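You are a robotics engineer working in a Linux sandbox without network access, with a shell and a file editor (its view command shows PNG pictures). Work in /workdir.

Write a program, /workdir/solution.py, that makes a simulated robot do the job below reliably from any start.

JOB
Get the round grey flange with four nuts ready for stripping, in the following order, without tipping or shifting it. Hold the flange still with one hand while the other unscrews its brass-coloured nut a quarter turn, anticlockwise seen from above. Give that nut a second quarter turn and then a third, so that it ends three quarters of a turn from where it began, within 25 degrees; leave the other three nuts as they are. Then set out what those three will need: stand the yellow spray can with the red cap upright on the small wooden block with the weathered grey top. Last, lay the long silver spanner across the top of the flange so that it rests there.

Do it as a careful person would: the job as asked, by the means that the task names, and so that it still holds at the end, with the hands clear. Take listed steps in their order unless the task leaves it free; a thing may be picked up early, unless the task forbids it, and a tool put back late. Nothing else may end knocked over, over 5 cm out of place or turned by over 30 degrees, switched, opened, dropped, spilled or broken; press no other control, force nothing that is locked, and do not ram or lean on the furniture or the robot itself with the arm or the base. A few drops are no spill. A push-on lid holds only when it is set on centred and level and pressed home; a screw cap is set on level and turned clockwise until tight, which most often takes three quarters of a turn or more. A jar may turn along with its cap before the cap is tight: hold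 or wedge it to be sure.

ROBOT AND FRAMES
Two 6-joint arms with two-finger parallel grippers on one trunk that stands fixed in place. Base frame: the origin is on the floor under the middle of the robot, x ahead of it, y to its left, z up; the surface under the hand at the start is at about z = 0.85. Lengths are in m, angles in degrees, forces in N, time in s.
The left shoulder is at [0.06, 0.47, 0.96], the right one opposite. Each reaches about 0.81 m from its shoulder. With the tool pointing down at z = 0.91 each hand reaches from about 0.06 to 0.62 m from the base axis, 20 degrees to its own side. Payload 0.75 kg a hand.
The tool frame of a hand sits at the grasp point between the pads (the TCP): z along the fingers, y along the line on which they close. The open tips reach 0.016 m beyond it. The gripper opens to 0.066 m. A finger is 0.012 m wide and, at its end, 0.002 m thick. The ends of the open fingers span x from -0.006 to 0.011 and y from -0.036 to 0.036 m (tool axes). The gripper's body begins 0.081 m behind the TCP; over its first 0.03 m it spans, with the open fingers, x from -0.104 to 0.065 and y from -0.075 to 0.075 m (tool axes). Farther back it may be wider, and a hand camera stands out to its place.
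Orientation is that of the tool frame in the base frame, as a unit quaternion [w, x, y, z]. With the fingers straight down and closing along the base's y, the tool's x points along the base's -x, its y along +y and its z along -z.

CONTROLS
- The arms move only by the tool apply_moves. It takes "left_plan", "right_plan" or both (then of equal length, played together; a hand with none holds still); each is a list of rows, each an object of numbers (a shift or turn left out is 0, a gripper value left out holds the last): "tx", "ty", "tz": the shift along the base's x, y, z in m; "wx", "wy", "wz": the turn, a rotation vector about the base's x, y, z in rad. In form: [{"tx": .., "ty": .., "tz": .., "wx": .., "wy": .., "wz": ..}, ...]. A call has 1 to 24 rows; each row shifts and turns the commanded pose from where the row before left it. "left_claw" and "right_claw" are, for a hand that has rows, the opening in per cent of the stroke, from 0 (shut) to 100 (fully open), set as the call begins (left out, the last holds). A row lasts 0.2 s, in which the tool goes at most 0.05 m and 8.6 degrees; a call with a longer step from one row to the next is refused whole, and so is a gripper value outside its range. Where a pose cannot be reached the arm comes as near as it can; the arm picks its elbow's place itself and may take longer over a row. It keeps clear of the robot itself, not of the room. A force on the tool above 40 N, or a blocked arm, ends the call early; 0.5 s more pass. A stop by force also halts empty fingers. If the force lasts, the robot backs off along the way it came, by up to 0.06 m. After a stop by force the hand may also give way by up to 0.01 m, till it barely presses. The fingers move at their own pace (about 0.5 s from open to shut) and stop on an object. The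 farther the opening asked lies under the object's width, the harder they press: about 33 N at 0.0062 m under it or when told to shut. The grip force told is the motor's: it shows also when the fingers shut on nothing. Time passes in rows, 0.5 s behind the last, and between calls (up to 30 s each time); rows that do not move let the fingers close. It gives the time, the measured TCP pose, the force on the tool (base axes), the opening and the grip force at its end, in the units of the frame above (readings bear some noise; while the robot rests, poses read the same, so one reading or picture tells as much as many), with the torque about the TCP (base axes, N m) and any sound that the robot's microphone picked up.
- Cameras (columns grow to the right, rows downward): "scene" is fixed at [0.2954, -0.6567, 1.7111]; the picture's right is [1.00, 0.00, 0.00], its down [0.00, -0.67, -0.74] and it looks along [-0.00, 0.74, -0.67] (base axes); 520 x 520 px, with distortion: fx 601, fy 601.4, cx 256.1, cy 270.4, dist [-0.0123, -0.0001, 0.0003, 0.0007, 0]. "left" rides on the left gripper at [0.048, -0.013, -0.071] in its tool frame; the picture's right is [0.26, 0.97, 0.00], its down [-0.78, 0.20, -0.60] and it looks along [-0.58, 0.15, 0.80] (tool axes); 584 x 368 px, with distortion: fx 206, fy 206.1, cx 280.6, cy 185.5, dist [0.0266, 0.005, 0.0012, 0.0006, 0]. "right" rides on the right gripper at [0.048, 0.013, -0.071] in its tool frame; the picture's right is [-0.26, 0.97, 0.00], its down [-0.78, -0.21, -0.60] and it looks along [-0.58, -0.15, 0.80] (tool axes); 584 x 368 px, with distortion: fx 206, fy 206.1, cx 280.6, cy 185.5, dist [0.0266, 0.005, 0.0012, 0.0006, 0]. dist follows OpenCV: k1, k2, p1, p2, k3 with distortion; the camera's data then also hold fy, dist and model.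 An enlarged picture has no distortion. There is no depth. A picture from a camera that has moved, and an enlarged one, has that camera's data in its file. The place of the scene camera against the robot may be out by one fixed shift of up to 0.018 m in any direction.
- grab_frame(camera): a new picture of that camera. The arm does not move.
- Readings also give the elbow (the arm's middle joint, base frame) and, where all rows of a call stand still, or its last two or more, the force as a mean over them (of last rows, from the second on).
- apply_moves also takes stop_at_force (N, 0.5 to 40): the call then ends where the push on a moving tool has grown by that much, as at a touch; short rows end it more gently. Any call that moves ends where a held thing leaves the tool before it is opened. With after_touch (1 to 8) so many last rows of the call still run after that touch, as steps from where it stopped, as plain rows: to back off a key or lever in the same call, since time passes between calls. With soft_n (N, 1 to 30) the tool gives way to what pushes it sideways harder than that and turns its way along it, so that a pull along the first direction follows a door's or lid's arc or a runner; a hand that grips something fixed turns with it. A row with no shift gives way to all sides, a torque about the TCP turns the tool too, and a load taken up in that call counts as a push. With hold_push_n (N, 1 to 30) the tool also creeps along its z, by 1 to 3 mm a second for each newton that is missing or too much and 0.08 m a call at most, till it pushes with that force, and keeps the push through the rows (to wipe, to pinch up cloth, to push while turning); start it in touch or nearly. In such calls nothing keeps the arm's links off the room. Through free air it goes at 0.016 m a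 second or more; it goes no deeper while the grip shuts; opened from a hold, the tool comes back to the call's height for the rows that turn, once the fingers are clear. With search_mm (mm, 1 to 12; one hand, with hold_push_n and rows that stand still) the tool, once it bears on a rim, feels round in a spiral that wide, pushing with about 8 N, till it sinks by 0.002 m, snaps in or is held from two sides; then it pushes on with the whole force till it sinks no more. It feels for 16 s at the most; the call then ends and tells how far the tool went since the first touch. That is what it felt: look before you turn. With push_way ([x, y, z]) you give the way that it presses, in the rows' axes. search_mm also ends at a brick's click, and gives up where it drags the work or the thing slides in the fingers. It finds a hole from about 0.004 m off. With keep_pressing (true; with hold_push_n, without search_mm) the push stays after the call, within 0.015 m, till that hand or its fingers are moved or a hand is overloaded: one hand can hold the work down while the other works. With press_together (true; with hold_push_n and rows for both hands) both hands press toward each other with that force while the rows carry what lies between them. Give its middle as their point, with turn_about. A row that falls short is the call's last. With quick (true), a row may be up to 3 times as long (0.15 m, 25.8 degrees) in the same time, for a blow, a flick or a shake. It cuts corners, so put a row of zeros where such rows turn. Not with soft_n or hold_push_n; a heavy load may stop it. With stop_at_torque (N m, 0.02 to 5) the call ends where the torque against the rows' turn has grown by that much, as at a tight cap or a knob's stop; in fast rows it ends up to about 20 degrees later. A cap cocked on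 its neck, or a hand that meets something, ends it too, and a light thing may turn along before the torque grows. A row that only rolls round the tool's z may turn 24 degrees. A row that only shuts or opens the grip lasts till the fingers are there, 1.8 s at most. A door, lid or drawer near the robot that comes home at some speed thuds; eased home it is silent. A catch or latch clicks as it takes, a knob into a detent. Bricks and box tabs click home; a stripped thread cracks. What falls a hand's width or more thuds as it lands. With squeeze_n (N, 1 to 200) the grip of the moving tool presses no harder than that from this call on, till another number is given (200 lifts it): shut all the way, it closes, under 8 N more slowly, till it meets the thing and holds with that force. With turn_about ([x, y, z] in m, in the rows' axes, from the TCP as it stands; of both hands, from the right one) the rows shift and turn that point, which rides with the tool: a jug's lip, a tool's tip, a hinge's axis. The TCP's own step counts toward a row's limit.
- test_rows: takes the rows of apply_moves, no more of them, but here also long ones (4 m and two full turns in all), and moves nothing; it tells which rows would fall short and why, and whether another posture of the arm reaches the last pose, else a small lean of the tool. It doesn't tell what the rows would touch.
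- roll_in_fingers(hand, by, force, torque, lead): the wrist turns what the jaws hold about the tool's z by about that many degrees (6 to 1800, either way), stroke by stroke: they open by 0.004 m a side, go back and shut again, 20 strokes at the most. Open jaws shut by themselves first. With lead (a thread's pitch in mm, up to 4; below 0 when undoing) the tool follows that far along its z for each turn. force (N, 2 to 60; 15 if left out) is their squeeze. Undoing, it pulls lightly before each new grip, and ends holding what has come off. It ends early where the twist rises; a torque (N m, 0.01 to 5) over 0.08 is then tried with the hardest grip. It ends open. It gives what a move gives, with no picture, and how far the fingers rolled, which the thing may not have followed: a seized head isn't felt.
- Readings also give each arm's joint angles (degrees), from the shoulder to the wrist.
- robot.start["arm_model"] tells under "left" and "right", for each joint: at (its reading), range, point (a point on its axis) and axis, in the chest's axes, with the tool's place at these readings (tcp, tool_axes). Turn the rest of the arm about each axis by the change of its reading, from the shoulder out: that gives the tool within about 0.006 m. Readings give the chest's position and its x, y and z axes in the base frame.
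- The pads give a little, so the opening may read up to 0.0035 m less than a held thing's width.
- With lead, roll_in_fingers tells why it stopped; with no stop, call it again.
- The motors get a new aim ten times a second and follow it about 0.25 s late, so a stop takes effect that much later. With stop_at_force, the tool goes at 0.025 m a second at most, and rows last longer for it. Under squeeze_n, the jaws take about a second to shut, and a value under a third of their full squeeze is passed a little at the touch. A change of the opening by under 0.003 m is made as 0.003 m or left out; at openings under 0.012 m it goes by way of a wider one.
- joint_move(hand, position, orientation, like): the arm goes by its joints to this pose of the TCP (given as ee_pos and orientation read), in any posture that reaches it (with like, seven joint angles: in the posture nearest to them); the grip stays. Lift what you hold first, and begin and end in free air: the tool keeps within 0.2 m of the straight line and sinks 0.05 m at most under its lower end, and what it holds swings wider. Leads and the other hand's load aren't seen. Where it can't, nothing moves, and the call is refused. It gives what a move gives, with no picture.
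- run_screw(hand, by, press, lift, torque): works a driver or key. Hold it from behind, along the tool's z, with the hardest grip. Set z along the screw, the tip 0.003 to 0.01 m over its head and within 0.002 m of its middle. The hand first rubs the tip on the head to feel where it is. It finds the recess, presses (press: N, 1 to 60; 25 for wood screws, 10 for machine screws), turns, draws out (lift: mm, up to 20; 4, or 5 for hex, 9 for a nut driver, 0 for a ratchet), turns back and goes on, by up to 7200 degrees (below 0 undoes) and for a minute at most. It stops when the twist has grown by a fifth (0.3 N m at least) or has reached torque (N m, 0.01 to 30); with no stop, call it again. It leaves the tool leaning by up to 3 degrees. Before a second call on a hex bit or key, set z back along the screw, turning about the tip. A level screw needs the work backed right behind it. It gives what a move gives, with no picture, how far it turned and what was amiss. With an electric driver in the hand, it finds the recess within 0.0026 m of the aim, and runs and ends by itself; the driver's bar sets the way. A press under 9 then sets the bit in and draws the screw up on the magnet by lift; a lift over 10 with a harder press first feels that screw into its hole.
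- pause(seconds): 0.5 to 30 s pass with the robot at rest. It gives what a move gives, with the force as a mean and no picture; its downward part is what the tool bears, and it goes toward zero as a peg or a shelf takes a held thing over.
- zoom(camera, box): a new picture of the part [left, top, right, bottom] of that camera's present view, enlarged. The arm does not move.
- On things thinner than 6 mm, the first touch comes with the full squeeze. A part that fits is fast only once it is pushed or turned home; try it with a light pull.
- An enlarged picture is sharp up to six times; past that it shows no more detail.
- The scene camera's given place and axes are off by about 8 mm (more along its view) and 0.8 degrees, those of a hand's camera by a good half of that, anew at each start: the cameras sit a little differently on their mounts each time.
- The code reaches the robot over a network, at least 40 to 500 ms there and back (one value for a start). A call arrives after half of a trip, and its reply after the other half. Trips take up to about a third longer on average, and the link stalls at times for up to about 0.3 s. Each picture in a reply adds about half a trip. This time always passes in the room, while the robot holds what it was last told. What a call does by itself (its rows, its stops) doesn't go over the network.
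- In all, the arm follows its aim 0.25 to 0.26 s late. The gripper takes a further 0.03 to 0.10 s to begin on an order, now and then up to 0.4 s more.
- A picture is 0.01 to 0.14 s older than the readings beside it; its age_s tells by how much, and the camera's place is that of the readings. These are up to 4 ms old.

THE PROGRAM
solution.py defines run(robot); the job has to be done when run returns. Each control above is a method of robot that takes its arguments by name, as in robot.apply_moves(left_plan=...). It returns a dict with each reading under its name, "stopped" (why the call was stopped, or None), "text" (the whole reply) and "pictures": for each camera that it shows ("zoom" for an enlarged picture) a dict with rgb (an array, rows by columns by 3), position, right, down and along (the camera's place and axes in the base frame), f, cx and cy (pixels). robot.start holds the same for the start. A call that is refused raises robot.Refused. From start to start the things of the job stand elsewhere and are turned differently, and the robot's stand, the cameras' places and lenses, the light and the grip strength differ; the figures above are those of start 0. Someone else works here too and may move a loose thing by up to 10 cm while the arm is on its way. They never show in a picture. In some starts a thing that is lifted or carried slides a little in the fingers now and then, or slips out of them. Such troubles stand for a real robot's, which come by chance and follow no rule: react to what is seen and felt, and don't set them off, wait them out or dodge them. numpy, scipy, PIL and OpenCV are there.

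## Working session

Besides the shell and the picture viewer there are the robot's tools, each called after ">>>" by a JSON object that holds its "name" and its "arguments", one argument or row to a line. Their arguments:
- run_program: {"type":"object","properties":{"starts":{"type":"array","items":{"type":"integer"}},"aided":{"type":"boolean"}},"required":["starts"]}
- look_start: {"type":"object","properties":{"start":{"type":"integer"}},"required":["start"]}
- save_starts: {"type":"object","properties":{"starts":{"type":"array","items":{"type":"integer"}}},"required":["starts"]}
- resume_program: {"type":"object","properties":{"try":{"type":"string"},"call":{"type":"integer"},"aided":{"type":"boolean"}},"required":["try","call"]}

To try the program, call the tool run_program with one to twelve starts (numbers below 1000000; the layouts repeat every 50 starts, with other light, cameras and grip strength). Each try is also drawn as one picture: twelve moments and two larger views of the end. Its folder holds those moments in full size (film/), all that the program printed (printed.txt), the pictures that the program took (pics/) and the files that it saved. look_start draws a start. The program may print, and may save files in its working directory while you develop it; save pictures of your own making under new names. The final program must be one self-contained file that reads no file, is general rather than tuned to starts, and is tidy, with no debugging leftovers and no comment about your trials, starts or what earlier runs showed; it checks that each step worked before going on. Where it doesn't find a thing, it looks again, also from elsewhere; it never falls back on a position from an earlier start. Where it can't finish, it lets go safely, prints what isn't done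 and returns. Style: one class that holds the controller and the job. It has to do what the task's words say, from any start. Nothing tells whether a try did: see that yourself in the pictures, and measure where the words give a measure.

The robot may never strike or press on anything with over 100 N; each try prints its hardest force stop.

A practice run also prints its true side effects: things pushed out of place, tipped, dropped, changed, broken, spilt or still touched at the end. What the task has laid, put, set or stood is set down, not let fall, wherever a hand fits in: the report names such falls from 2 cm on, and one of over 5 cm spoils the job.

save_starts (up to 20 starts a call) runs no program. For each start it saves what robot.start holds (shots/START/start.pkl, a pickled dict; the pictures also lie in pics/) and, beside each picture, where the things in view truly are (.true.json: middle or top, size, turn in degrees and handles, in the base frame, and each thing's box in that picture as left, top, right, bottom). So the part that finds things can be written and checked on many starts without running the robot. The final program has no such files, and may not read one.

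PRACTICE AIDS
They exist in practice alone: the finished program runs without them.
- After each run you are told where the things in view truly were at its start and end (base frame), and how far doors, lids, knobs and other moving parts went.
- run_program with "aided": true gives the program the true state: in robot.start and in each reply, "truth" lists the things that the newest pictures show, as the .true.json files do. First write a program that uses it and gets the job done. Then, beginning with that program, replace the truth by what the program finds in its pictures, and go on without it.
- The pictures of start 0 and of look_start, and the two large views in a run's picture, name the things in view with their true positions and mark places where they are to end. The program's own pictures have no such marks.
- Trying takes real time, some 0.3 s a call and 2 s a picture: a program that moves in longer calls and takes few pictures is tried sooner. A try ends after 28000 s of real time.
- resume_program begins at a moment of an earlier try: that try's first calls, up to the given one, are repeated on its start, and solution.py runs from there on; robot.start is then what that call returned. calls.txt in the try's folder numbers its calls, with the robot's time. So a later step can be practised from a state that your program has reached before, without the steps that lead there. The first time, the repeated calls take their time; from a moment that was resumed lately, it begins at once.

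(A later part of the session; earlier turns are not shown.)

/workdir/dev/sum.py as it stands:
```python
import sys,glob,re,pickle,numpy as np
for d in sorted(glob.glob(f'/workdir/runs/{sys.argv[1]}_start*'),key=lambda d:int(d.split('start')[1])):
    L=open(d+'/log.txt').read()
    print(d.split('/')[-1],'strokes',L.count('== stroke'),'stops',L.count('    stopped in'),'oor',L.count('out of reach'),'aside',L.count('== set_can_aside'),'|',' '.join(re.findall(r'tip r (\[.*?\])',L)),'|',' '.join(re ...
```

>>> {"name": "run_program", "arguments": {
  "starts": [50,73,61,60,66,71],
  "aided": true
}}

```text
start 50: the program ran to its end; ended at 575 s after 268 calls; force stops 0; side effects: none; picture: runs/024_start50/film.png
truly, at the start (base frame, m): bolted pipe flange middle [0.567, 0.163, 0.867], turned -118.0 degrees; brass flange nut middle [0.619, 0.179, 0.896], turned to 1080.0 degrees (shut 0.0, open 1440.0); rust remover middle [0.29, -0.157, 0.967], turned -124.0 degrees; weathered block middle [0.377, -0.007, 0.87], turned 68.0 degrees; bench spanner middle [0.397, 0.29, 0.853], turned -76.0 degrees; inner nail middle [0.54, -0.1, 0.93], slid to 0.0 (shut 0.0, open 0.03); black flange nut middle [0.515, 0.147, 0.891], turned to -0.0 degrees (shut 0.0, open 1440.0); outer nail middle [0.54, -0.03, 0.93], slid to 0.0 (shut 0.0, open 0.03); nut collar middle [0.515, 0.147, 0.885], slid to -0.0 (shut -0.001, open 0.009); zinc flange nut middle [0.551, 0.215, 0.891], turned to -0.0 degrees (shut 0.0, open 1440.0); nut collar middle [0.551, 0.215, 0.885], slid to -0.0 (shut -0.001, open 0.009); black screw middle [0.54, -0.19, 0.902], slid to 0.029 (shut 0.0, open 0.029); pine trial beam middle [0.54, -0.19, 0.885], turned 90.0 degrees;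 second brass screw middle [0.54, -0.27, 0.931], slid to 0.0 (shut 0.0, open 0.029); rusty flange nut middle [0.583, 0.111, 0.891], turned to -0.0 degrees (shut 0.0, open 1440.0); nut collar middle [0.583, 0.111, 0.885], slid to -0.0 (shut -0.001, open 0.009)
truly, at the end (base frame, m): bolted pipe flange middle [0.567, 0.163, 0.867], turned -118.0 degrees; brass flange nut middle [0.618, 0.179, 0.898], turned to 1351.5 degrees (shut 0.0, open 1440.0); rust remover middle [0.378, -0.015, 1.008], turned -120.0 degrees; weathered block middle [0.377, -0.007, 0.87], turned 68.0 degrees; bench spanner middle [0.555, 0.173, 0.887], turned -38.0 degrees; impact wrench socket middle [0.568, -0.622, 1.087], turned to 0.0 degrees (shut 0.0, open 360.0); impact driver chuck middle [0.606, -0.732, 1.087], turned to 0.0 degrees (shut 0.0, open 360.0); trigger middle [0.641, -0.624, 1.029], slid to -0.0 (shut 0.0, open 0.008); bracket with rivet middle [0.53, 0.39, 0.885], turned 90.0 degrees; impact wrench middle [0.666, -0.625, 1.019], turned 178.0 degrees; first brass screw middle [0.54, -0.35, 0.931], slid to 0.0 (shut 0.0, open 0.029); cordless riveter middle [0.65, -0.515, 1.012], turned -179.0 degrees; cordless drill chuck middle [0.586, -0.838, 1.087], turned to 0.0 degrees (shut 0.0, open 360.0); trigger middle [0.641, -0.734, 1.029], slid to -0.0 (shut 0.0, open 0.008); zinc flange nut middle [0.551, 0.215, 0.891], turned to -0.0 degrees (shut 0.0, open 1440.0); nut collar middle [0.551, 0.215, 0.885], slid to -0.0 (shut -0.001, open 0.009)
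truly, parts that move: brass flange nut turns from 0 (shut) to 1440 (open) degrees: 1080 at the start, 1079.9 to 1351.5 on the way, 1351.5 at the end; inner nail slides from 0 (shut) to 30 (open) mm: 0 at the start, 0 to 0 on the way, 0 at the end; black flange nut turns from 0 (shut) to 1440 (open) degrees: -0 at the start, -0 to -0 on the way, -0 at the end; outer nail slides from 0 (shut) to 30 (open) mm: 0 at the start, 0 to 0 on the way, 0 at the end; nut collar slides from -1 (shut) to 9 (open) mm: -0 at the start, -0 to 6.6 on the way, -0 at the end; zinc flange nut turns from 0 (shut) to 1440 (open) degrees: -0 at the start, -0 to -0 on the way, -0 at the end; black screw slides from 0 (shut) to 29 (open) mm: 29 at the start, 29 to 29 on the way, 29 at the end; second brass screw slides from 0 (shut) to 29 (open) mm: 0 at the start, 0 to 0 on the way, 0 at the end
Done: the nut is turned by 270 degrees, the can and the spanner are set out.

start 73: the program ran to its end; ended at 1114 s after 422 calls; force stops 2, the hardest at 40 N; side effects: none; picture: runs/024_start73/film.png
truly, at the start (base frame, m): bolted pipe flange middle [0.558, 0.23, 0.867], turned -2.0 degrees; brass flange nut middle [0.521, 0.269, 0.896], turned to 1080.0 degrees (shut 0.0, open 1440.0); rust remover middle [0.295, -0.249, 0.967], turned -116.0 degrees; weathered block middle [0.367, 0.056, 0.87], turned 43.0 degrees; bench spanner middle [0.426, 0.444, 0.853], turned 88.0 degrees; bracket with rivet middle [0.53, 0.44, 0.885], turned 90.0 degrees; impact wrench socket middle [0.568, -0.572, 1.087], turned to 0.0 degrees (shut 0.0, open 360.0); nut collar middle [0.521, 0.269, 0.89], slid to 0.0053 (shut -0.001, open 0.009); cable splice middle [0.51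, 0.62, 0.857], turned 90.0 degrees; rusty flange nut middle [0.597, 0.267, 0.891], turned to -0.0 degrees (shut 0.0, open 1440.0); zinc flange nut middle [0.519, 0.193, 0.891], turned to -0.0 degrees (shut 0.0, open 1440.0); nut collar middle [0.519, 0.193, 0.885], slid to -0.0 (shut -0.001, open 0.009); trigger middle [0.641, -0.466, 1.029], slid to -0.0 (shut 0.0, open 0.008); first brass screw middle [0.54, -0.3, 0.931], slid to 0.0 (shut 0.0, open 0.029); impact driver chuck middle [0.606, -0.682, 1.087], turned to 0.0 degrees (shut 0.0, open 360.0); trigger middle [0.641, -0.574, 1.029], slid to -0.0 (shut 0.0, open 0.008)
truly, at the end (base frame, m): bolted pipe flange middle [0.556, 0.233, 0.867], turned 1.0 degrees; brass flange nut middle [0.517, 0.271, 0.898], turned to 1351.5 degrees (shut 0.0, open 1440.0); rust remover middle [0.355, 0.05, 1.008], turned -96.0 degrees; weathered block middle [0.35, 0.05, 0.87], turned 43.0 degrees; bench spanner middle [0.53, 0.235, 0.887], turned -1.0 degrees; impact wrench socket middle [0.568, -0.572, 1.087], turned to 0.0 degrees (shut 0.0, open 360.0); impact driver chuck middle [0.606, -0.682, 1.087], turned to 0.0 degrees (shut 0.0, open 360.0); nut collar middle [0.517, 0.271, 0.892], slid to 0.0066 (shut -0.001, open 0.009); trigger middle [0.641, -0.574, 1.029], slid to -0.0 (shut 0.0, open 0.008); cordless drill chuck middle [0.586, -0.788, 1.087], turned to 0.0 degrees (shut 0.0, open 360.0); trigger middle [0.641, -0.466, 1.029], slid to -0.0 (shut 0.0, open 0.008); trigger middle [0.641, -0.684, 1.029], slid to -0.0 (shut 0.0, open 0.008); bracket with rivet middle [0.53, 0.44, 0.885], turned 90.0 degrees; impact wrench middle [0.666, -0.575, 1.019], turned 178.0 degrees; zinc flange nut middle [0.518, 0.194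, 0.891], turned to -0.0 degrees (shut 0.0, open 1440.0); direction switch middle [0.662, -0.691, 1.051], slid to 0.006 (shut -0.006, open 0.006)
truly, parts that move: brass flange nut turns from 0 (shut) to 1440 (open) degrees: 1080 at the start, 1080 to 1351.5 on the way, 1351.5 at the end; impact wrench socket turns from 0 (shut) to 360 (open) degrees: 0 at the start, 0 to 0 on the way, 0 at the end; nut collar slides from -1 (shut) to 9 (open) mm: 5.3 at the start, -0 to 6.6 on the way, 6.6 at the end; rusty flange nut turns from 0 (shut) to 1440 (open) degrees: -0 at the start, -0 to -0 on the way, -0 at the end; zinc flange nut turns from 0 (shut) to 1440 (open) degrees: -0 at the start, -0 to -0 on the way, -0 at the end; trigger slides from 0 (shut) to 8 (open) mm: -0 at the start, -0 to -0 on the way, -0 at the end; first brass screw slides from 0 (shut) to 29 (open) mm: 0 at the start, 0 to 0 on the way, 0 at the end; impact driver chuck turns from 0 (shut) to 360 (open) degrees: 0 at the start, 0 to 0 on the way, 0 at the end
Trouble: the right hand missed the flange's top.
Trouble: the right hand missed the flange's top.
Trouble: the right hand missed the flange's top.
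Trouble: the right hand missed the flange's top.
Trouble: the right hand missed the flange's top.
Trouble: the right hand missed the flange's top.
Trouble: the spanner is not under the fingers.
Done: the nut is turned by 275 degrees, the can and the spanner are set out.

start 61: the program ran to its end; ended at 364 s after 191 calls; force stops 0; side effects: none; picture: runs/024_start61/film.png
truly, at the start (base frame, m): bolted pipe flange middle [0.54, 0.247, 0.867], turned -75.0 degrees; brass flange nut middle [0.567, 0.294, 0.896], turned to 1080.0 degrees (shut 0.0, open 1440.0); rust remover middle [0.388, -0.214, 0.967], turned -104.0 degrees; weathered block middle [0.333, 0.026, 0.87], turned -6.0 degrees; bench spanner middle [0.363, 0.356, 0.853], turned 100.0 degrees; impact wrench socket middle [0.568, -0.572, 1.087], turned to 0.0 degrees (shut 0.0, open 360.0); zinc flange nut middle [0.493, 0.274, 0.891], turned to -0.0 degrees (shut 0.0, open 1440.0); nut collar middle [0.493, 0.274, 0.885], slid to -0.0 (shut -0.001, open 0.009); black flange nut middle [0.513, 0.2, 0.891], turned to -0.0 degrees (shut 0.0, open 1440.0); trigger middle [0.641, -0.466, 1.029], slid to -0.0 (shut 0.0, open 0.008); first brass screw middle [0.54, -0.3, 0.931], slid to 0.0 (shut 0.0, open 0.029); impact driver chuck middle [0.606, -0.682, 1.087], turned to 0.0 degrees (shut 0.0, open 360.0); trigger middle [0.641, -0.574, 1.029], slid to -0.0 (shut 0.0, open 0.008); outer nail middle [0.54, 0.02, 0.93], slid to 0.0 (shut 0.0, open 0.03); rusty flange nut middle [0.587, 0.22, 0.891], turned to -0.0 degrees (shut 0.0, open 1440.0); cordless riveter middle [0.65, -0.465, 1.012], turned -179.0 degrees
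truly, at the end (base frame, m): bolted pipe flange middle [0.54, 0.247, 0.867], turned -75.0 degrees; brass flange nut middle [0.567, 0.294, 0.898], turned to 1350.7 degrees (shut 0.0, open 1440.0); rust remover middle [0.329, 0.03, 1.008], turned -81.0 degrees; weathered block middle [0.333, 0.026, 0.87], turned -6.0 degrees; bench spanner middle [0.541, 0.247, 0.887], turned 117.0 degrees; impact wrench socket middle [0.568, -0.572, 1.087], turned to 0.0 degrees (shut 0.0, open 360.0); impact driver chuck middle [0.606, -0.682, 1.087], turned to 0.0 degrees (shut 0.0, open 360.0); zinc flange nut middle [0.494, 0.274, 0.891], turned to -0.0 degrees (shut 0.0, open 1440.0); nut collar middle [0.494, 0.274, 0.885], slid to -0.0 (shut -0.001, open 0.009); trigger middle [0.641, -0.574, 1.029], slid to -0.0 (shut 0.0, open 0.008); cordless drill chuck middle [0.586, -0.788, 1.087], turned to 0.0 degrees (shut 0.0, open 360.0); trigger middle [0.641, -0.684, 1.029], slid to -0.0 (shut 0.0, open 0.008); bracket with rivet middle [0.53, 0.44, 0.885], turned 90.0 degrees; impact wrench middle [0.666, -0.575, 1.019], turned 178.0 degrees; black flange nut middle [0.513, 0.201, 0.891], turned to -0.0 degrees (shut 0.0, open 1440.0); nut collar middle [0.567, 0.294, 0.892], slid to 0.0066 (shut -0.001, open 0.009)
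truly, parts that move: brass flange nut turns from 0 (shut) to 1440 (open) degrees: 1080 at the start, 1079.9 to 1350.7 on the way, 1350.7 at the end; impact wrench socket turns from 0 (shut) to 360 (open) degrees: 0 at the start, 0 to 0 on the way, 0 at the end; zinc flange nut turns from 0 (shut) to 1440 (open) degrees: -0 at the start, -0 to -0 on the way, -0 at the end; nut collar slides from -1 (shut) to 9 (open) mm: -0 at the start, -0 to 6.6 on the way, 6.6 at the end; black flange nut turns from 0 (shut) to 1440 (open) degrees: -0 at the start, -0 to -0 on the way, -0 at the end; trigger slides from 0 (shut) to 8 (open) mm: -0 at the start, -0 to -0 on the way, -0 at the end; first brass screw slides from 0 (shut) to 29 (open) mm: 0 at the start, 0 to 0 on the way, 0 at the end; impact driver chuck turns from 0 (shut) to 360 (open) degrees: 0 at the start, 0 to 0 on the way, 0 at the end
Done: the nut is turned by 271 degrees, the can and the spanner are set out.

start 60: the program ran to its end; ended at 374 s after 213 calls; force stops 0; side effects: none; picture: runs/024_start60/film.png
truly, at the start (base frame, m): bolted pipe flange middle [0.548, 0.163, 0.867], turned 123.0 degrees; brass flange nut middle [0.537, 0.11, 0.896], turned to 1080.0 degrees (shut 0.0, open 1440.0); rust remover middle [0.434, -0.266, 0.967], turned -57.0 degrees; weathered block middle [0.381, -0.012, 0.87], turned -171.0 degrees; bench spanner middle [0.269, 0.367, 0.853], turned -104.0 degrees; rusty flange nut middle [0.495, 0.174, 0.891], turned to -0.0 degrees (shut 0.0, open 1440.0); outer nail middle [0.54, -0.03, 0.93], slid to 0.0 (shut 0.0, open 0.03); inner nail middle [0.54, -0.1, 0.93], slid to 0.0 (shut 0.0, open 0.03); nut collar middle [0.495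, 0.174, 0.885], slid to -0.0 (shut -0.001, open 0.009); black screw middle [0.54, -0.19, 0.902], slid to 0.029 (shut 0.0, open 0.029); nut collar middle [0.537, 0.11, 0.89], slid to 0.0053 (shut -0.001, open 0.009); black flange nut middle [0.559, 0.216, 0.891], turned to -0.0 degrees (shut 0.0, open 1440.0); nut collar middle [0.559, 0.216, 0.885], slid to -0.0 (shut -0.001, open 0.009); pine trial beam middle [0.54, -0.19, 0.885], turned 90.0 degrees; second brass screw middle [0.54, -0.27, 0.931], slid to 0.0 (shut 0.0, open 0.029); bracket with rivet middle [0.53, 0.39, 0.885], turned 90.0 degrees
truly, at the end (base frame, m): bolted pipe flange middle [0.548, 0.163, 0.867], turned 123.0 degrees; brass flange nut middle [0.537, 0.11, 0.898], turned to 1349.1 degrees (shut 0.0, open 1440.0); rust remover middle [0.387, -0.011, 1.008], turned -34.0 degrees; weathered block middle [0.381, -0.012, 0.87], turned -171.0 degrees; bench spanner middle [0.549, 0.163, 0.887], turned -58.0 degrees; impact wrench socket middle [0.568, -0.622, 1.087], turned to 0.0 degrees (shut 0.0, open 360.0); impact driver chuck middle [0.606, -0.732, 1.087], turned to 0.0 degrees (shut 0.0, open 360.0); trigger middle [0.641, -0.624, 1.029], slid to -0.0 (shut 0.0, open 0.008); bracket with rivet middle [0.53, 0.39, 0.885], turned 90.0 degrees; rusty flange nut middle [0.495, 0.174, 0.891], turned to -0.0 degrees (shut 0.0, open 1440.0); impact wrench middle [0.666, -0.625, 1.019], turned 178.0 degrees; nut collar middle [0.495, 0.174, 0.885], slid to -0.0 (shut -0.001, open 0.009); first brass screw middle [0.54, -0.35, 0.931], slid to 0.0 (shut 0.0, open 0.029); cordless drill chuck middle [0.586, -0.838, 1.087], turned to 0.0 degrees (shut 0.0, open 360.0); trigger middle [0.641, -0.734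, 1.029], slid to -0.0 (shut 0.0, open 0.008); cordless riveter middle [0.65, -0.515, 1.012], turned -179.0 degrees
truly, parts that move: brass flange nut turns from 0 (shut) to 1440 (open) degrees: 1080 at the start, 1078.8 to 1349.1 on the way, 1349.1 at the end; rusty flange nut turns from 0 (shut) to 1440 (open) degrees: -0 at the start, -0 to -0 on the way, -0 at the end; outer nail slides from 0 (shut) to 30 (open) mm: 0 at the start, 0 to 0 on the way, 0 at the end; inner nail slides from 0 (shut) to 30 (open) mm: 0 at the start, 0 to 0 on the way, 0 at the end; nut collar slides from -1 (shut) to 9 (open) mm: -0 at the start, -0 to 6.6 on the way, -0 at the end; black screw slides from 0 (shut) to 29 (open) mm: 29 at the start, 29 to 29 on the way, 29 at the end; black flange nut turns from 0 (shut) to 1440 (open) degrees: -0 at the start, -0 to -0 on the way, -0 at the end; second brass screw slides from 0 (shut) to 29 (open) mm: 0 at the start, 0 to 0 on the way, 0 at the end
Done: the nut is turned by 271 degrees, the can and the spanner are set out.

start 66: the program ran to its end; ended at 495 s after 255 calls; force stops 0; side effects: none; picture: runs/024_start66/film.png
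truly, at the start (base frame, m): bolted pipe flange middle [0.562, 0.113, 0.867], turned -12.0 degrees; brass flange nut middle [0.533, 0.158, 0.896], turned to 1080.0 degrees (shut 0.0, open 1440.0); rust remover middle [0.463, -0.224, 0.967], turned 116.0 degrees; weathered block middle [0.332, -0.227, 0.87], turned -111.0 degrees; bench spanner middle [0.315, 0.237, 0.853], turned -98.0 degrees; zinc flange nut middle [0.517, 0.084, 0.891], turned to -0.0 degrees (shut 0.0, open 1440.0); outer nail middle [0.59, -0.08, 0.93], slid to 0.0 (shut 0.0, open 0.03); nut collar middle [0.517, 0.084, 0.885], slid to -0.0 (shut -0.001, open 0.009); inner nail middle [0.59, -0.15, 0.93], slid to 0.0 (shut 0.0, open 0.03); nut collar middle [0.533, 0.158, 0.89], slid to 0.0053 (shut -0.001, open 0.009); black flange nut middle [0.591, 0.068, 0.891], turned to -0.0 degrees (shut 0.0, open 1440.0); nut collar middle [0.591, 0.068, 0.885], slid to -0.0 (shut -0.001, open 0.009); terminal board middle [0.57, 0.72, 0.863], turned 90.0 degrees; black screw middle [0.59, -0.24, 0.902], slid to 0.029 (shut 0.0, open 0.029); pine trial beam middle [0.59, -0.24, 0.885], turned 90.0 degrees; cable splice middle [0.56, 0.52, 0.857], turned 90.0 degrees
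truly, at the end (base frame, m): bolted pipe flange middle [0.562, 0.113, 0.867], turned -13.0 degrees; brass flange nut middle [0.534, 0.159, 0.898], turned to 1348.6 degrees (shut 0.0, open 1440.0); rust remover middle [0.333, -0.23, 1.008], turned 127.0 degrees; weathered block middle [0.332, -0.227, 0.87], turned -111.0 degrees; bench spanner middle [0.552, 0.118, 0.887], turned -16.0 degrees; impact wrench socket middle [0.618, -0.672, 1.087], turned to 0.0 degrees (shut 0.0, open 360.0); first brass screw middle [0.59, -0.4, 0.931], slid to 0.0 (shut 0.0, open 0.029); trigger middle [0.691, -0.566, 1.029], slid to -0.0 (shut 0.0, open 0.008); bracket with rivet middle [0.58, 0.34, 0.885], turned 90.0 degrees; impact driver chuck middle [0.656, -0.782, 1.087], turned to 0.0 degrees (shut 0.0, open 360.0); trigger middle [0.691, -0.674, 1.029], slid to -0.0 (shut 0.0, open 0.008); nut collar middle [0.534, 0.159, 0.892], slid to 0.0066 (shut -0.001, open 0.009); cable splice middle [0.56, 0.52, 0.857], turned 90.0 degrees; second brass screw middle [0.59, -0.32, 0.931], slid to 0.0 (shut 0.0, open 0.029); cordless riveter middle [0.7, -0.565, 1.012], turned -179.0 degrees
truly, parts that move: brass flange nut turns from 0 (shut) to 1440 (open) degrees: 1080 at the start, 1079.9 to 1348.6 on the way, 1348.6 at the end; zinc flange nut turns from 0 (shut) to 1440 (open) degrees: -0 at the start, -0 to -0 on the way, -0 at the end; outer nail slides from 0 (shut) to 30 (open) mm: 0 at the start, 0 to 0 on the way, 0 at the end; nut collar slides from -1 (shut) to 9 (open) mm: -0 at the start, -0 to 6.6 on the way, 6.6 at the end; inner nail slides from 0 (shut) to 30 (open) mm: 0 at the start, 0 to 0 on the way, 0 at the end; black flange nut turns from 0 (shut) to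 1440 (open) degrees: -0 at the start, -0 to -0 on the way, -0 at the end; black screw slides from 0 (shut) to 29 (open) mm: 29 at the start, 29 to 29 on the way, 29 at the end; trigger slides from 0 (shut) to 8 (open) mm: -0 at the start, -0 to -0 on the way, -0 at the end
Trouble: the flange is not where it was.
Trouble: the flange is not where it was.
Trouble: the spanner is not under the fingers.
Done: the nut is turned by 270 degrees, the can and the spanner are set out.

start 71: the program ran to its end; ended at 336 s after 219 calls; force stops 0; side effects: none; picture: runs/024_start71/film.png
truly, at the start (base frame, m): bolted pipe flange middle [0.508, 0.176, 0.867], turned -67.0 degrees; brass flange nut middle [0.528, 0.226, 0.896], turned to 1080.0 degrees (shut 0.0, open 1440.0); rust remover middle [0.423, -0.304, 0.967], turned -29.0 degrees; weathered block middle [0.32, -0.162, 0.87], turned 21.0 degrees; bench spanner middle [0.346, 0.422, 0.853], turned 148.0 degrees; zinc flange nut middle [0.458, 0.196, 0.891], turned to -0.0 degrees (shut 0.0, open 1440.0); nut collar middle [0.458, 0.196, 0.885], slid to -0.0 (shut -0.001, open 0.009); black flange nut middle [0.488, 0.126, 0.891], turned to -0.0 degrees (shut 0.0, open 1440.0); nut collar middle [0.488, 0.126, 0.885], slid to -0.0 (shut -0.001, open 0.009); nut collar middle [0.528, 0.226, 0.89], slid to 0.0053 (shut -0.001, open 0.009); rusty flange nut middle [0.558, 0.156, 0.891], turned to -0.0 degrees (shut 0.0, open 1440.0); nut collar middle [0.558, 0.156, 0.885], slid to -0.0 (shut -0.001, open 0.009); inner nail middle [0.59, -0.1, 0.93], slid to 0.0 (shut 0.0, open 0.03); outer nail middle [0.59, -0.03, 0.93], slid to 0.0 (shut 0.0, open 0.03); black screw middle [0.59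, -0.19, 0.902], slid to 0.029 (shut 0.0, open 0.029); pine trial beam middle [0.59, -0.19, 0.885], turned 90.0 degrees
truly, at the end (base frame, m): bolted pipe flange middle [0.508, 0.176, 0.867], turned -67.0 degrees; brass flange nut middle [0.528, 0.226, 0.898], turned to 1344.6 degrees (shut 0.0, open 1440.0); rust remover middle [0.321, -0.161, 1.007], turned -5.0 degrees; weathered block middle [0.32, -0.162, 0.87], turned 21.0 degrees; bench spanner middle [0.499, 0.174, 0.887], turned 29.0 degrees; impact wrench socket middle [0.619, -0.621, 1.087], turned to 0.0 degrees (shut 0.0, open 360.0); zinc flange nut middle [0.458, 0.196, 0.891], turned to -0.0 degrees (shut 0.0, open 1440.0); nut collar middle [0.458, 0.196, 0.885], slid to -0.0 (shut -0.001, open 0.009); nut collar middle [0.528, 0.226, 0.892], slid to 0.0065 (shut -0.001, open 0.009); impact driver chuck middle [0.656, -0.731, 1.087], turned to 0.0 degrees (shut 0.0, open 360.0); bracket with rivet middle [0.58, 0.39, 0.885], turned 90.0 degrees; trigger middle [0.692, -0.515, 1.029], slid to -0.0 (shut 0.0, open 0.008); trigger middle [0.692, -0.624, 1.029], slid to -0.0 (shut 0.0, open 0.008); black flange nut middle [0.488, 0.126, 0.891], turned to -0.0 degrees (shut 0.0, open 1440.0); nut collar middle [0.488, 0.126, 0.885], slid to -0.0 (shut -0.001, open 0.009); first brass screw middle [0.59, -0.35, 0.931], slid to 0.0 (shut 0.0, open 0.029)
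truly, parts that move: brass flange nut turns from 0 (shut) to 1440 (open) degrees: 1080 at the start, 1080 to 1344.6 on the way, 1344.6 at the end; zinc flange nut turns from 0 (shut) to 1440 (open) degrees: -0 at the start, -0 to -0 on the way, -0 at the end; nut collar slides from -1 (shut) to 9 (open) mm: -0 at the start, -0 to 6.5 on the way, -0 at the end; black flange nut turns from 0 (shut) to 1440 (open) degrees: -0 at the start, -0 to -0 on the way, -0 at the end; rusty flange nut turns from 0 (shut) to 1440 (open) degrees: -0 at the start, -0 to -0 on the way, -0 at the end; inner nail slides from 0 (shut) to 30 (open) mm: 0 at the start, 0 to 0 on the way, 0 at the end; outer nail slides from 0 (shut) to 30 (open) mm: 0 at the start, 0 to 0 on the way, 0 at the end; black screw slides from 0 (shut) to 29 (open) mm: 29 at the start, 29 to 29 on the way, 29 at the end
Done: the nut is turned by 266 degrees, the can and the spanner are set out.
```

```bash
cd /workdir && python3 dev/sum.py 024 && grep "plan_hold\|hold miss" runs/024_start73/log.txt | sed 's/  */ /g; s/(\[[^)]*)//' | cut -c1-170; grep -B7 "!!! Trouble: the flange is not where" runs/024_start66/log.txt | cut -c1-170
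```

```text
024_start50 strokes 12 stops 0 oor 0 aside 1 | [57.2 1.5] | 0.1 0
024_start60 strokes 12 stops 0 oor 0 aside 0 | [59.4 1.0] | -1.3 0
024_start61 strokes 10 stops 0 oor 0 aside 0 | [69.5 -0.0] | -0.9 0
024_start66 strokes 11 stops 0 oor 1 aside 0 | [57.9 2.1] | -1.3 0
024_start71 strokes 12 stops 0 oor 1 aside 0 | [56.2 2.3] | -1.0 0
024_start73 strokes 10 stops 2 oor 4 aside 1 | [72.9 25.8] [74.3 20.6] [78.5 1.5] [78.0 -1.9] [78.0 -0.5] [75.6 1.9] [74.0 5.2] | -2.6 0
 > plan_hold () -> (5.384, , 0.062, [-0.8421 -1.1513], -57.28, [ 2.2778 0.071 5.2803 14.0039 -102.1262 -32.5831 -0.8421 -1.1513])
 > plan_hold () -> (7.513, , 0.062, [-3.7655 1.7827], -146.6, [ -1.7566 0.071 -0.4255 14.0064 59.7783 -121.9247 -3.7655 1.7827])
 > plan_hold () -> (5.386, , 0.062, [-0.8056 -1.115 ], -57.08, [ -2.5306 0.0745 8.2446 13.966 -101.9061 -32.5784 -0.8056 -1.115 ])
 = hold miss [-2.6 -2.2 25.8] tip r [72.9 25.8] slack [8.8]
 > plan_hold () -> (5.604, , 0.062, [-2.3421 0.0937], -59.05, [ -1.6214 0.071 3.8553 14.012 -107.0641 -34.3914 -2.3421 0.0937])
 > plan_hold () -> (6.006, , 0.062, [-2.3658 0.0652], -58.92, [ -5.2838 0.0754 6.8362 14.6611 -108.4355 -34.4102 -2.3658 0.0652])
 = hold miss [-3.8 -1.7 20.5] tip r [74.3 20.6] slack [5.7]
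 > plan_hold () -> (5.676, , 0.062, [-3.453 1.034], -142, [ -5.7911 0.071 1.3645 14.0008 67.453 -117.2972 -3.453 1.034 ])
 > plan_hold () -> (5.439, , 0.062, [-3.4076 1.0659], -141.9, [ -5.887 0.0775 2.0064 14.1667 69.5075 -117.3604 -3.4076 1.0659])
 = hold miss [-3.2 -5.3 1.9] tip r [78.5 1.5] slack [4.7]
 > plan_hold () -> (6.803, , 0.062, [-1.2266 -0.1973], 44.32, [ -1.4842 0.071 2.6132 14.2182 -105.9928 68.9189 -1.2266 -0.1973])
 > plan_hold () -> (6.674, , 0.062, [-1.173 -0.2737], 44.58, [ -4.7267 0.076 5.2608 14.5276 -106.066 68.9986 -1.173 -0.2737])
 = hold miss [-6.3 -3.3 -1.6] tip r [78.0 -1.9] slack [4.5]
 > plan_hold () -> (7.077, , 0.062, [-3.9615 0.2712], -78.58, [ -2.2711 0.071 0.7409 14.0029 68.0101 -53.9933 -3.9615 0.2712])
 > plan_hold () -> (5.704, , 0.062, [-3.9912 0.3558], -78.62, [ -4.5162 0.076 0.1234 13.5495 68.5504 -53.9833 -3.9912 0.3558])
 = hold miss [-7.2 -2.3 -0.6] tip r [78.0 -0.5] slack [3.8]
 > plan_hold () -> (7.459, , 0.062, [-3.6861 1.1857], -104.8, [ -6.4764 0.071 1.206 14.0086 -107.3579 -80.1874 -3.6861 1.1857])
 > plan_hold () -> (7.095, , 0.062, [-3.6823 1.1189], -104.7, [ -6.3453 0.0755 1.4929 12.258 -108.2119 -80.2493 -3.6823 1.1189])
 = hold miss [-3.7 -4.3 0.9] tip r [75.6 1.9] slack [5.0]
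 > plan_hold () -> (7.628, , 0.062, [-0.0047 0.406 ], -95.77, [ -3.544 0.071 4.8009 15.4962 29.012 -71.2201 -0.0047 0.406 ])
 > plan_hold () -> (7.863, , 0.062, [0.045 0.4985], -95.54, [ -5.8455 0.0763 1.9776 12.6105 34.0067 -71.199 0.045 0.4985])
 = hold miss [-4.4 -0.8 6.6] tip r [74.0 5.2] slack [6.5]
     skew [2.9 -0.9 0.7] rise [1.5]
#11 t35 L14 [309.4 376.2 1163.2] cmd [-202.9 222.8 144.6] 15d err [5.1 -4.9 4.7] rot 0.7 F [11 -5 9] gap 66.0 0N o [1163.1] 2 
#12 t41 R24 [504.8 -170.5 1143.6] cmd [201.3 391.2 -17.9] 56d err [-2.9 0.5 -1.6] rot 1.4 F [-18 -13 -14] gap 66.0 0N o [1162.6] 6 
#13 t46 R24 [444.0 -19.5 1088.2] cmd [-61.5 151.2 -58.5] 16d err [0.7 -0.2 3.1] rot 1.1 F [2 2 7] gap 66.0 0N o [1162.4] 2 
#14 t48 R6 [460.7 -0.0 1020.8] cmd [16.9 19.8 -66.7] 0d err [-0.2 -0.3 -0.7] rot 1.0 F [3 3 8] gap 66.0 0N o [1162.5] 3 
  v015_right
  > best_fit (flange, 4) -> None
!!! Trouble: the flange is not where it was.
--
     skew [3.0 -0.7 0.6] rise [1.0]
#26 t87 L14 [308.3 377.0 1161.7] cmd [-198.5 221.5 144.3] 15d err [4.0 -4.1 2.7] rot 0.8 F [7 -3 4] gap 66.0 0N o [1160.2] 2 
#27 t93 R24 [504.3 -170.5 1141.7] cmd [200.5 388.5 -15.7] 56d err [-2.2 -0.6 -2.8] rot 1.3 F [-17 -13 -15] gap 66.0 0N o [1162.0] 3 
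#28 t98 R24 [443.1 -20.8 1088.7] cmd [-60.3 150.1 -57.9] 16d err [-0.9 -0.4 4.9] rot 1.1 F [3 1 7] gap 66.0 0N o [1162.1] 1 
#29 t100 R6 [460.6 0.2 1021.8] cmd [16.9 19.8 -66.7] 0d err [0.6 1.2 -0.2] rot 1.0 F [2 2 6] gap 66.0 0N o [1162.1] 1 
  v030_right
  > best_fit (flange, 4) -> None
!!! Trouble: the flange is not where it was.
```

```bash
cd /workdir; ls; wc -l src/*.py; ls runs | tail -20
```

```text
dev
pics
runs
shots
solution.py
src
start0
   40 src/a_head.py
   97 src/b_geom.py
  424 src/c_vision.py
  171 src/d_body.py
  164 src/e_plan.py
  692 src/f_job.py
 1588 total
022_start23
022_start26
022_start31
022_start32
022_start33
022_start34
023_start50
023_start52
023_start53
023_start54
023_start55
023_start57
023_start58
023_start73
024_start50
024_start60
024_start61
024_start66
024_start71
024_start73
```

```bash
cd /workdir; cat src/a_head.py src/b_geom.py
```

```text
"""Ready a bolted flange for stripping.

The right hand holds the flange down while the left turns the brass nut by three
quarter turns. Then the spray can is stood on the block and the spanner is laid
across the flange.

The scene camera gives the layout. The arms' readings are off by millimetres and
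degrees, so each hand looks at a thing with its own camera before it touches it
and aims at the thing as it appears in that arm's own readings.

A pose is a pair (position, rotation matrix) in the base frame. A thing's pose has
its origin on the bench under its middle. Angles are in degrees.
"""
from collections import namedtuple
from itertools import product

import cv2
import numpy as np
from scipy.ndimage import gaussian_filter1d
from scipy.optimize import differential_evolution
from scipy.spatial.transform import Rotation

UP = np.array([0.0, 0.0, 1.0])
BENCH_Z = 0.85

# The things of the job (m). The flange's x axis points at the brass nut.
FLANGE_R, BORE_R, FLANGE_H, BOLT_R = 0.075, 0.030, 0.034, 0.054
NUT_FLATS, BRASS_TOP, STUD_R, STUD_TOP = 0.019, 0.0513, 0.0053, 0.056
CAN_R, CAN_H, CAP_R = 0.0312, 0.235, 0.0278
BLOCK = (0.150, 0.070, 0.040)
BEAM, NAIL_TOP = (0.420, 0.090, 0.070), 0.102
SPANNER_L, SPANNER_W, SPANNER_H = 0.268, 0.0147, 0.0065
TOP = dict(flange=FLANGE_H, block=BLOCK[2], beam=BEAM[2], spanner=SPANNER_H, can=CAN_H)

# The robot (m).
HANDS = ("left", "right")
SHOULDER = dict(left=np.array([0.06, 0.47, 0.96]), right=np.array([0.06, -0.47, 0.96]))
UPPER_ARM, FOREARM, WRIST_TO_TCP = 0.3059, 0.300, 0.1997
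MAX_DROOP, MAX_WRIST_BEND, MAX_WRIST_ROLL = np.radians(81.3), 118.0, 175.0
FULL_GAP, TIP_Z = 0.066, 0.0156


# ------------------------------------------------------------------ geometry

def turn(axis, degrees):
    """Rotation matrix of a turn about a unit axis."""
    return Rotation.from_rotvec(np.radians(degrees) * np.asarray(axis, float)).as_matrix()


def rotvec(matrix):
    return Rotation.from_matrix(matrix).as_rotvec()


def swing_between(a, b):
    """Rotation vector of the shortest turn from one unit vector to another."""
    axis = np.cross(a, b)
    sine = np.linalg.norm(axis)
    return axis * np.arctan2(sine, a @ b) / max(sine, 1e-12)


def heading(vector):
    return float(np.degrees(np.arctan2(vector[1], vector[0])))


def azimuth(hand, point):
    """The heading of a point from a hand's shoulder."""
    return heading(np.asarray(point)[:2] - SHOULDER[hand][:2])


def bearing(degrees):
    """Level unit vector with this heading."""
    return np.array([np.cos(np.radians(degrees)), np.sin(np.radians(degrees)), 0.0])


def wrap(degrees, period=360.0):
    return (degrees + period / 2) % period - period / 2


def level_distance(a, b):
    return float(np.hypot(a[0] - b[0], a[1] - b[1]))


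def tool_axes(yaw, pitch, roll=0.0):
    """Tool orientation; the fingers point level at pitch 0 and straight down at 90."""
    down = np.diag([-1.0, 1.0, -1.0])
    return turn(UP, yaw) @ turn([0, 1, 0], pitch - 90) @ down @ turn(UP, roll)


def on_bench(x, y, yaw=0.0):
    return np.array([x, y, BENCH_Z]), turn(UP, yaw)


def place(pose, points):
    """Points given in a pose's own frame, in the frame that the pose is given in."""
    return pose[0] + np.asarray(points, float) @ pose[1].T


def local(pose, points):
    return (np.asarray(points, float) - pose[0]) @ pose[1]


def yaw_of(pose):
    return heading(pose[1][:, 0])


def tilt_of(pose):
    return float(np.degrees(np.arccos(np.clip(pose[1][2, 2], -1, 1))))


def slope_of(pose):
    """How steeply a pose's x axis rises."""
    return float(np.degrees(np.arcsin(np.clip(pose[1][2, 0], -1, 1))))


def compose(outer, inner):
    return place(outer, inner[0]), outer[1] @ inner[1]


def relative(frame, pose):
    return local(frame, pose[0]), frame[1].T @ pose[1]


def inverse(pose):
    return relative(pose, (np.zeros(3), np.eye(3)))


def shifted(pose, by):
    return pose[0] + by, pose[1]


def backed(pose, by):
    """A hand's pose drawn back along its fingers."""
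    return shifted(pose, -by * pose[1][:, 2])


def without(layout, *names):
    return {name: pose for name, pose in layout.items() if name not in names}
```

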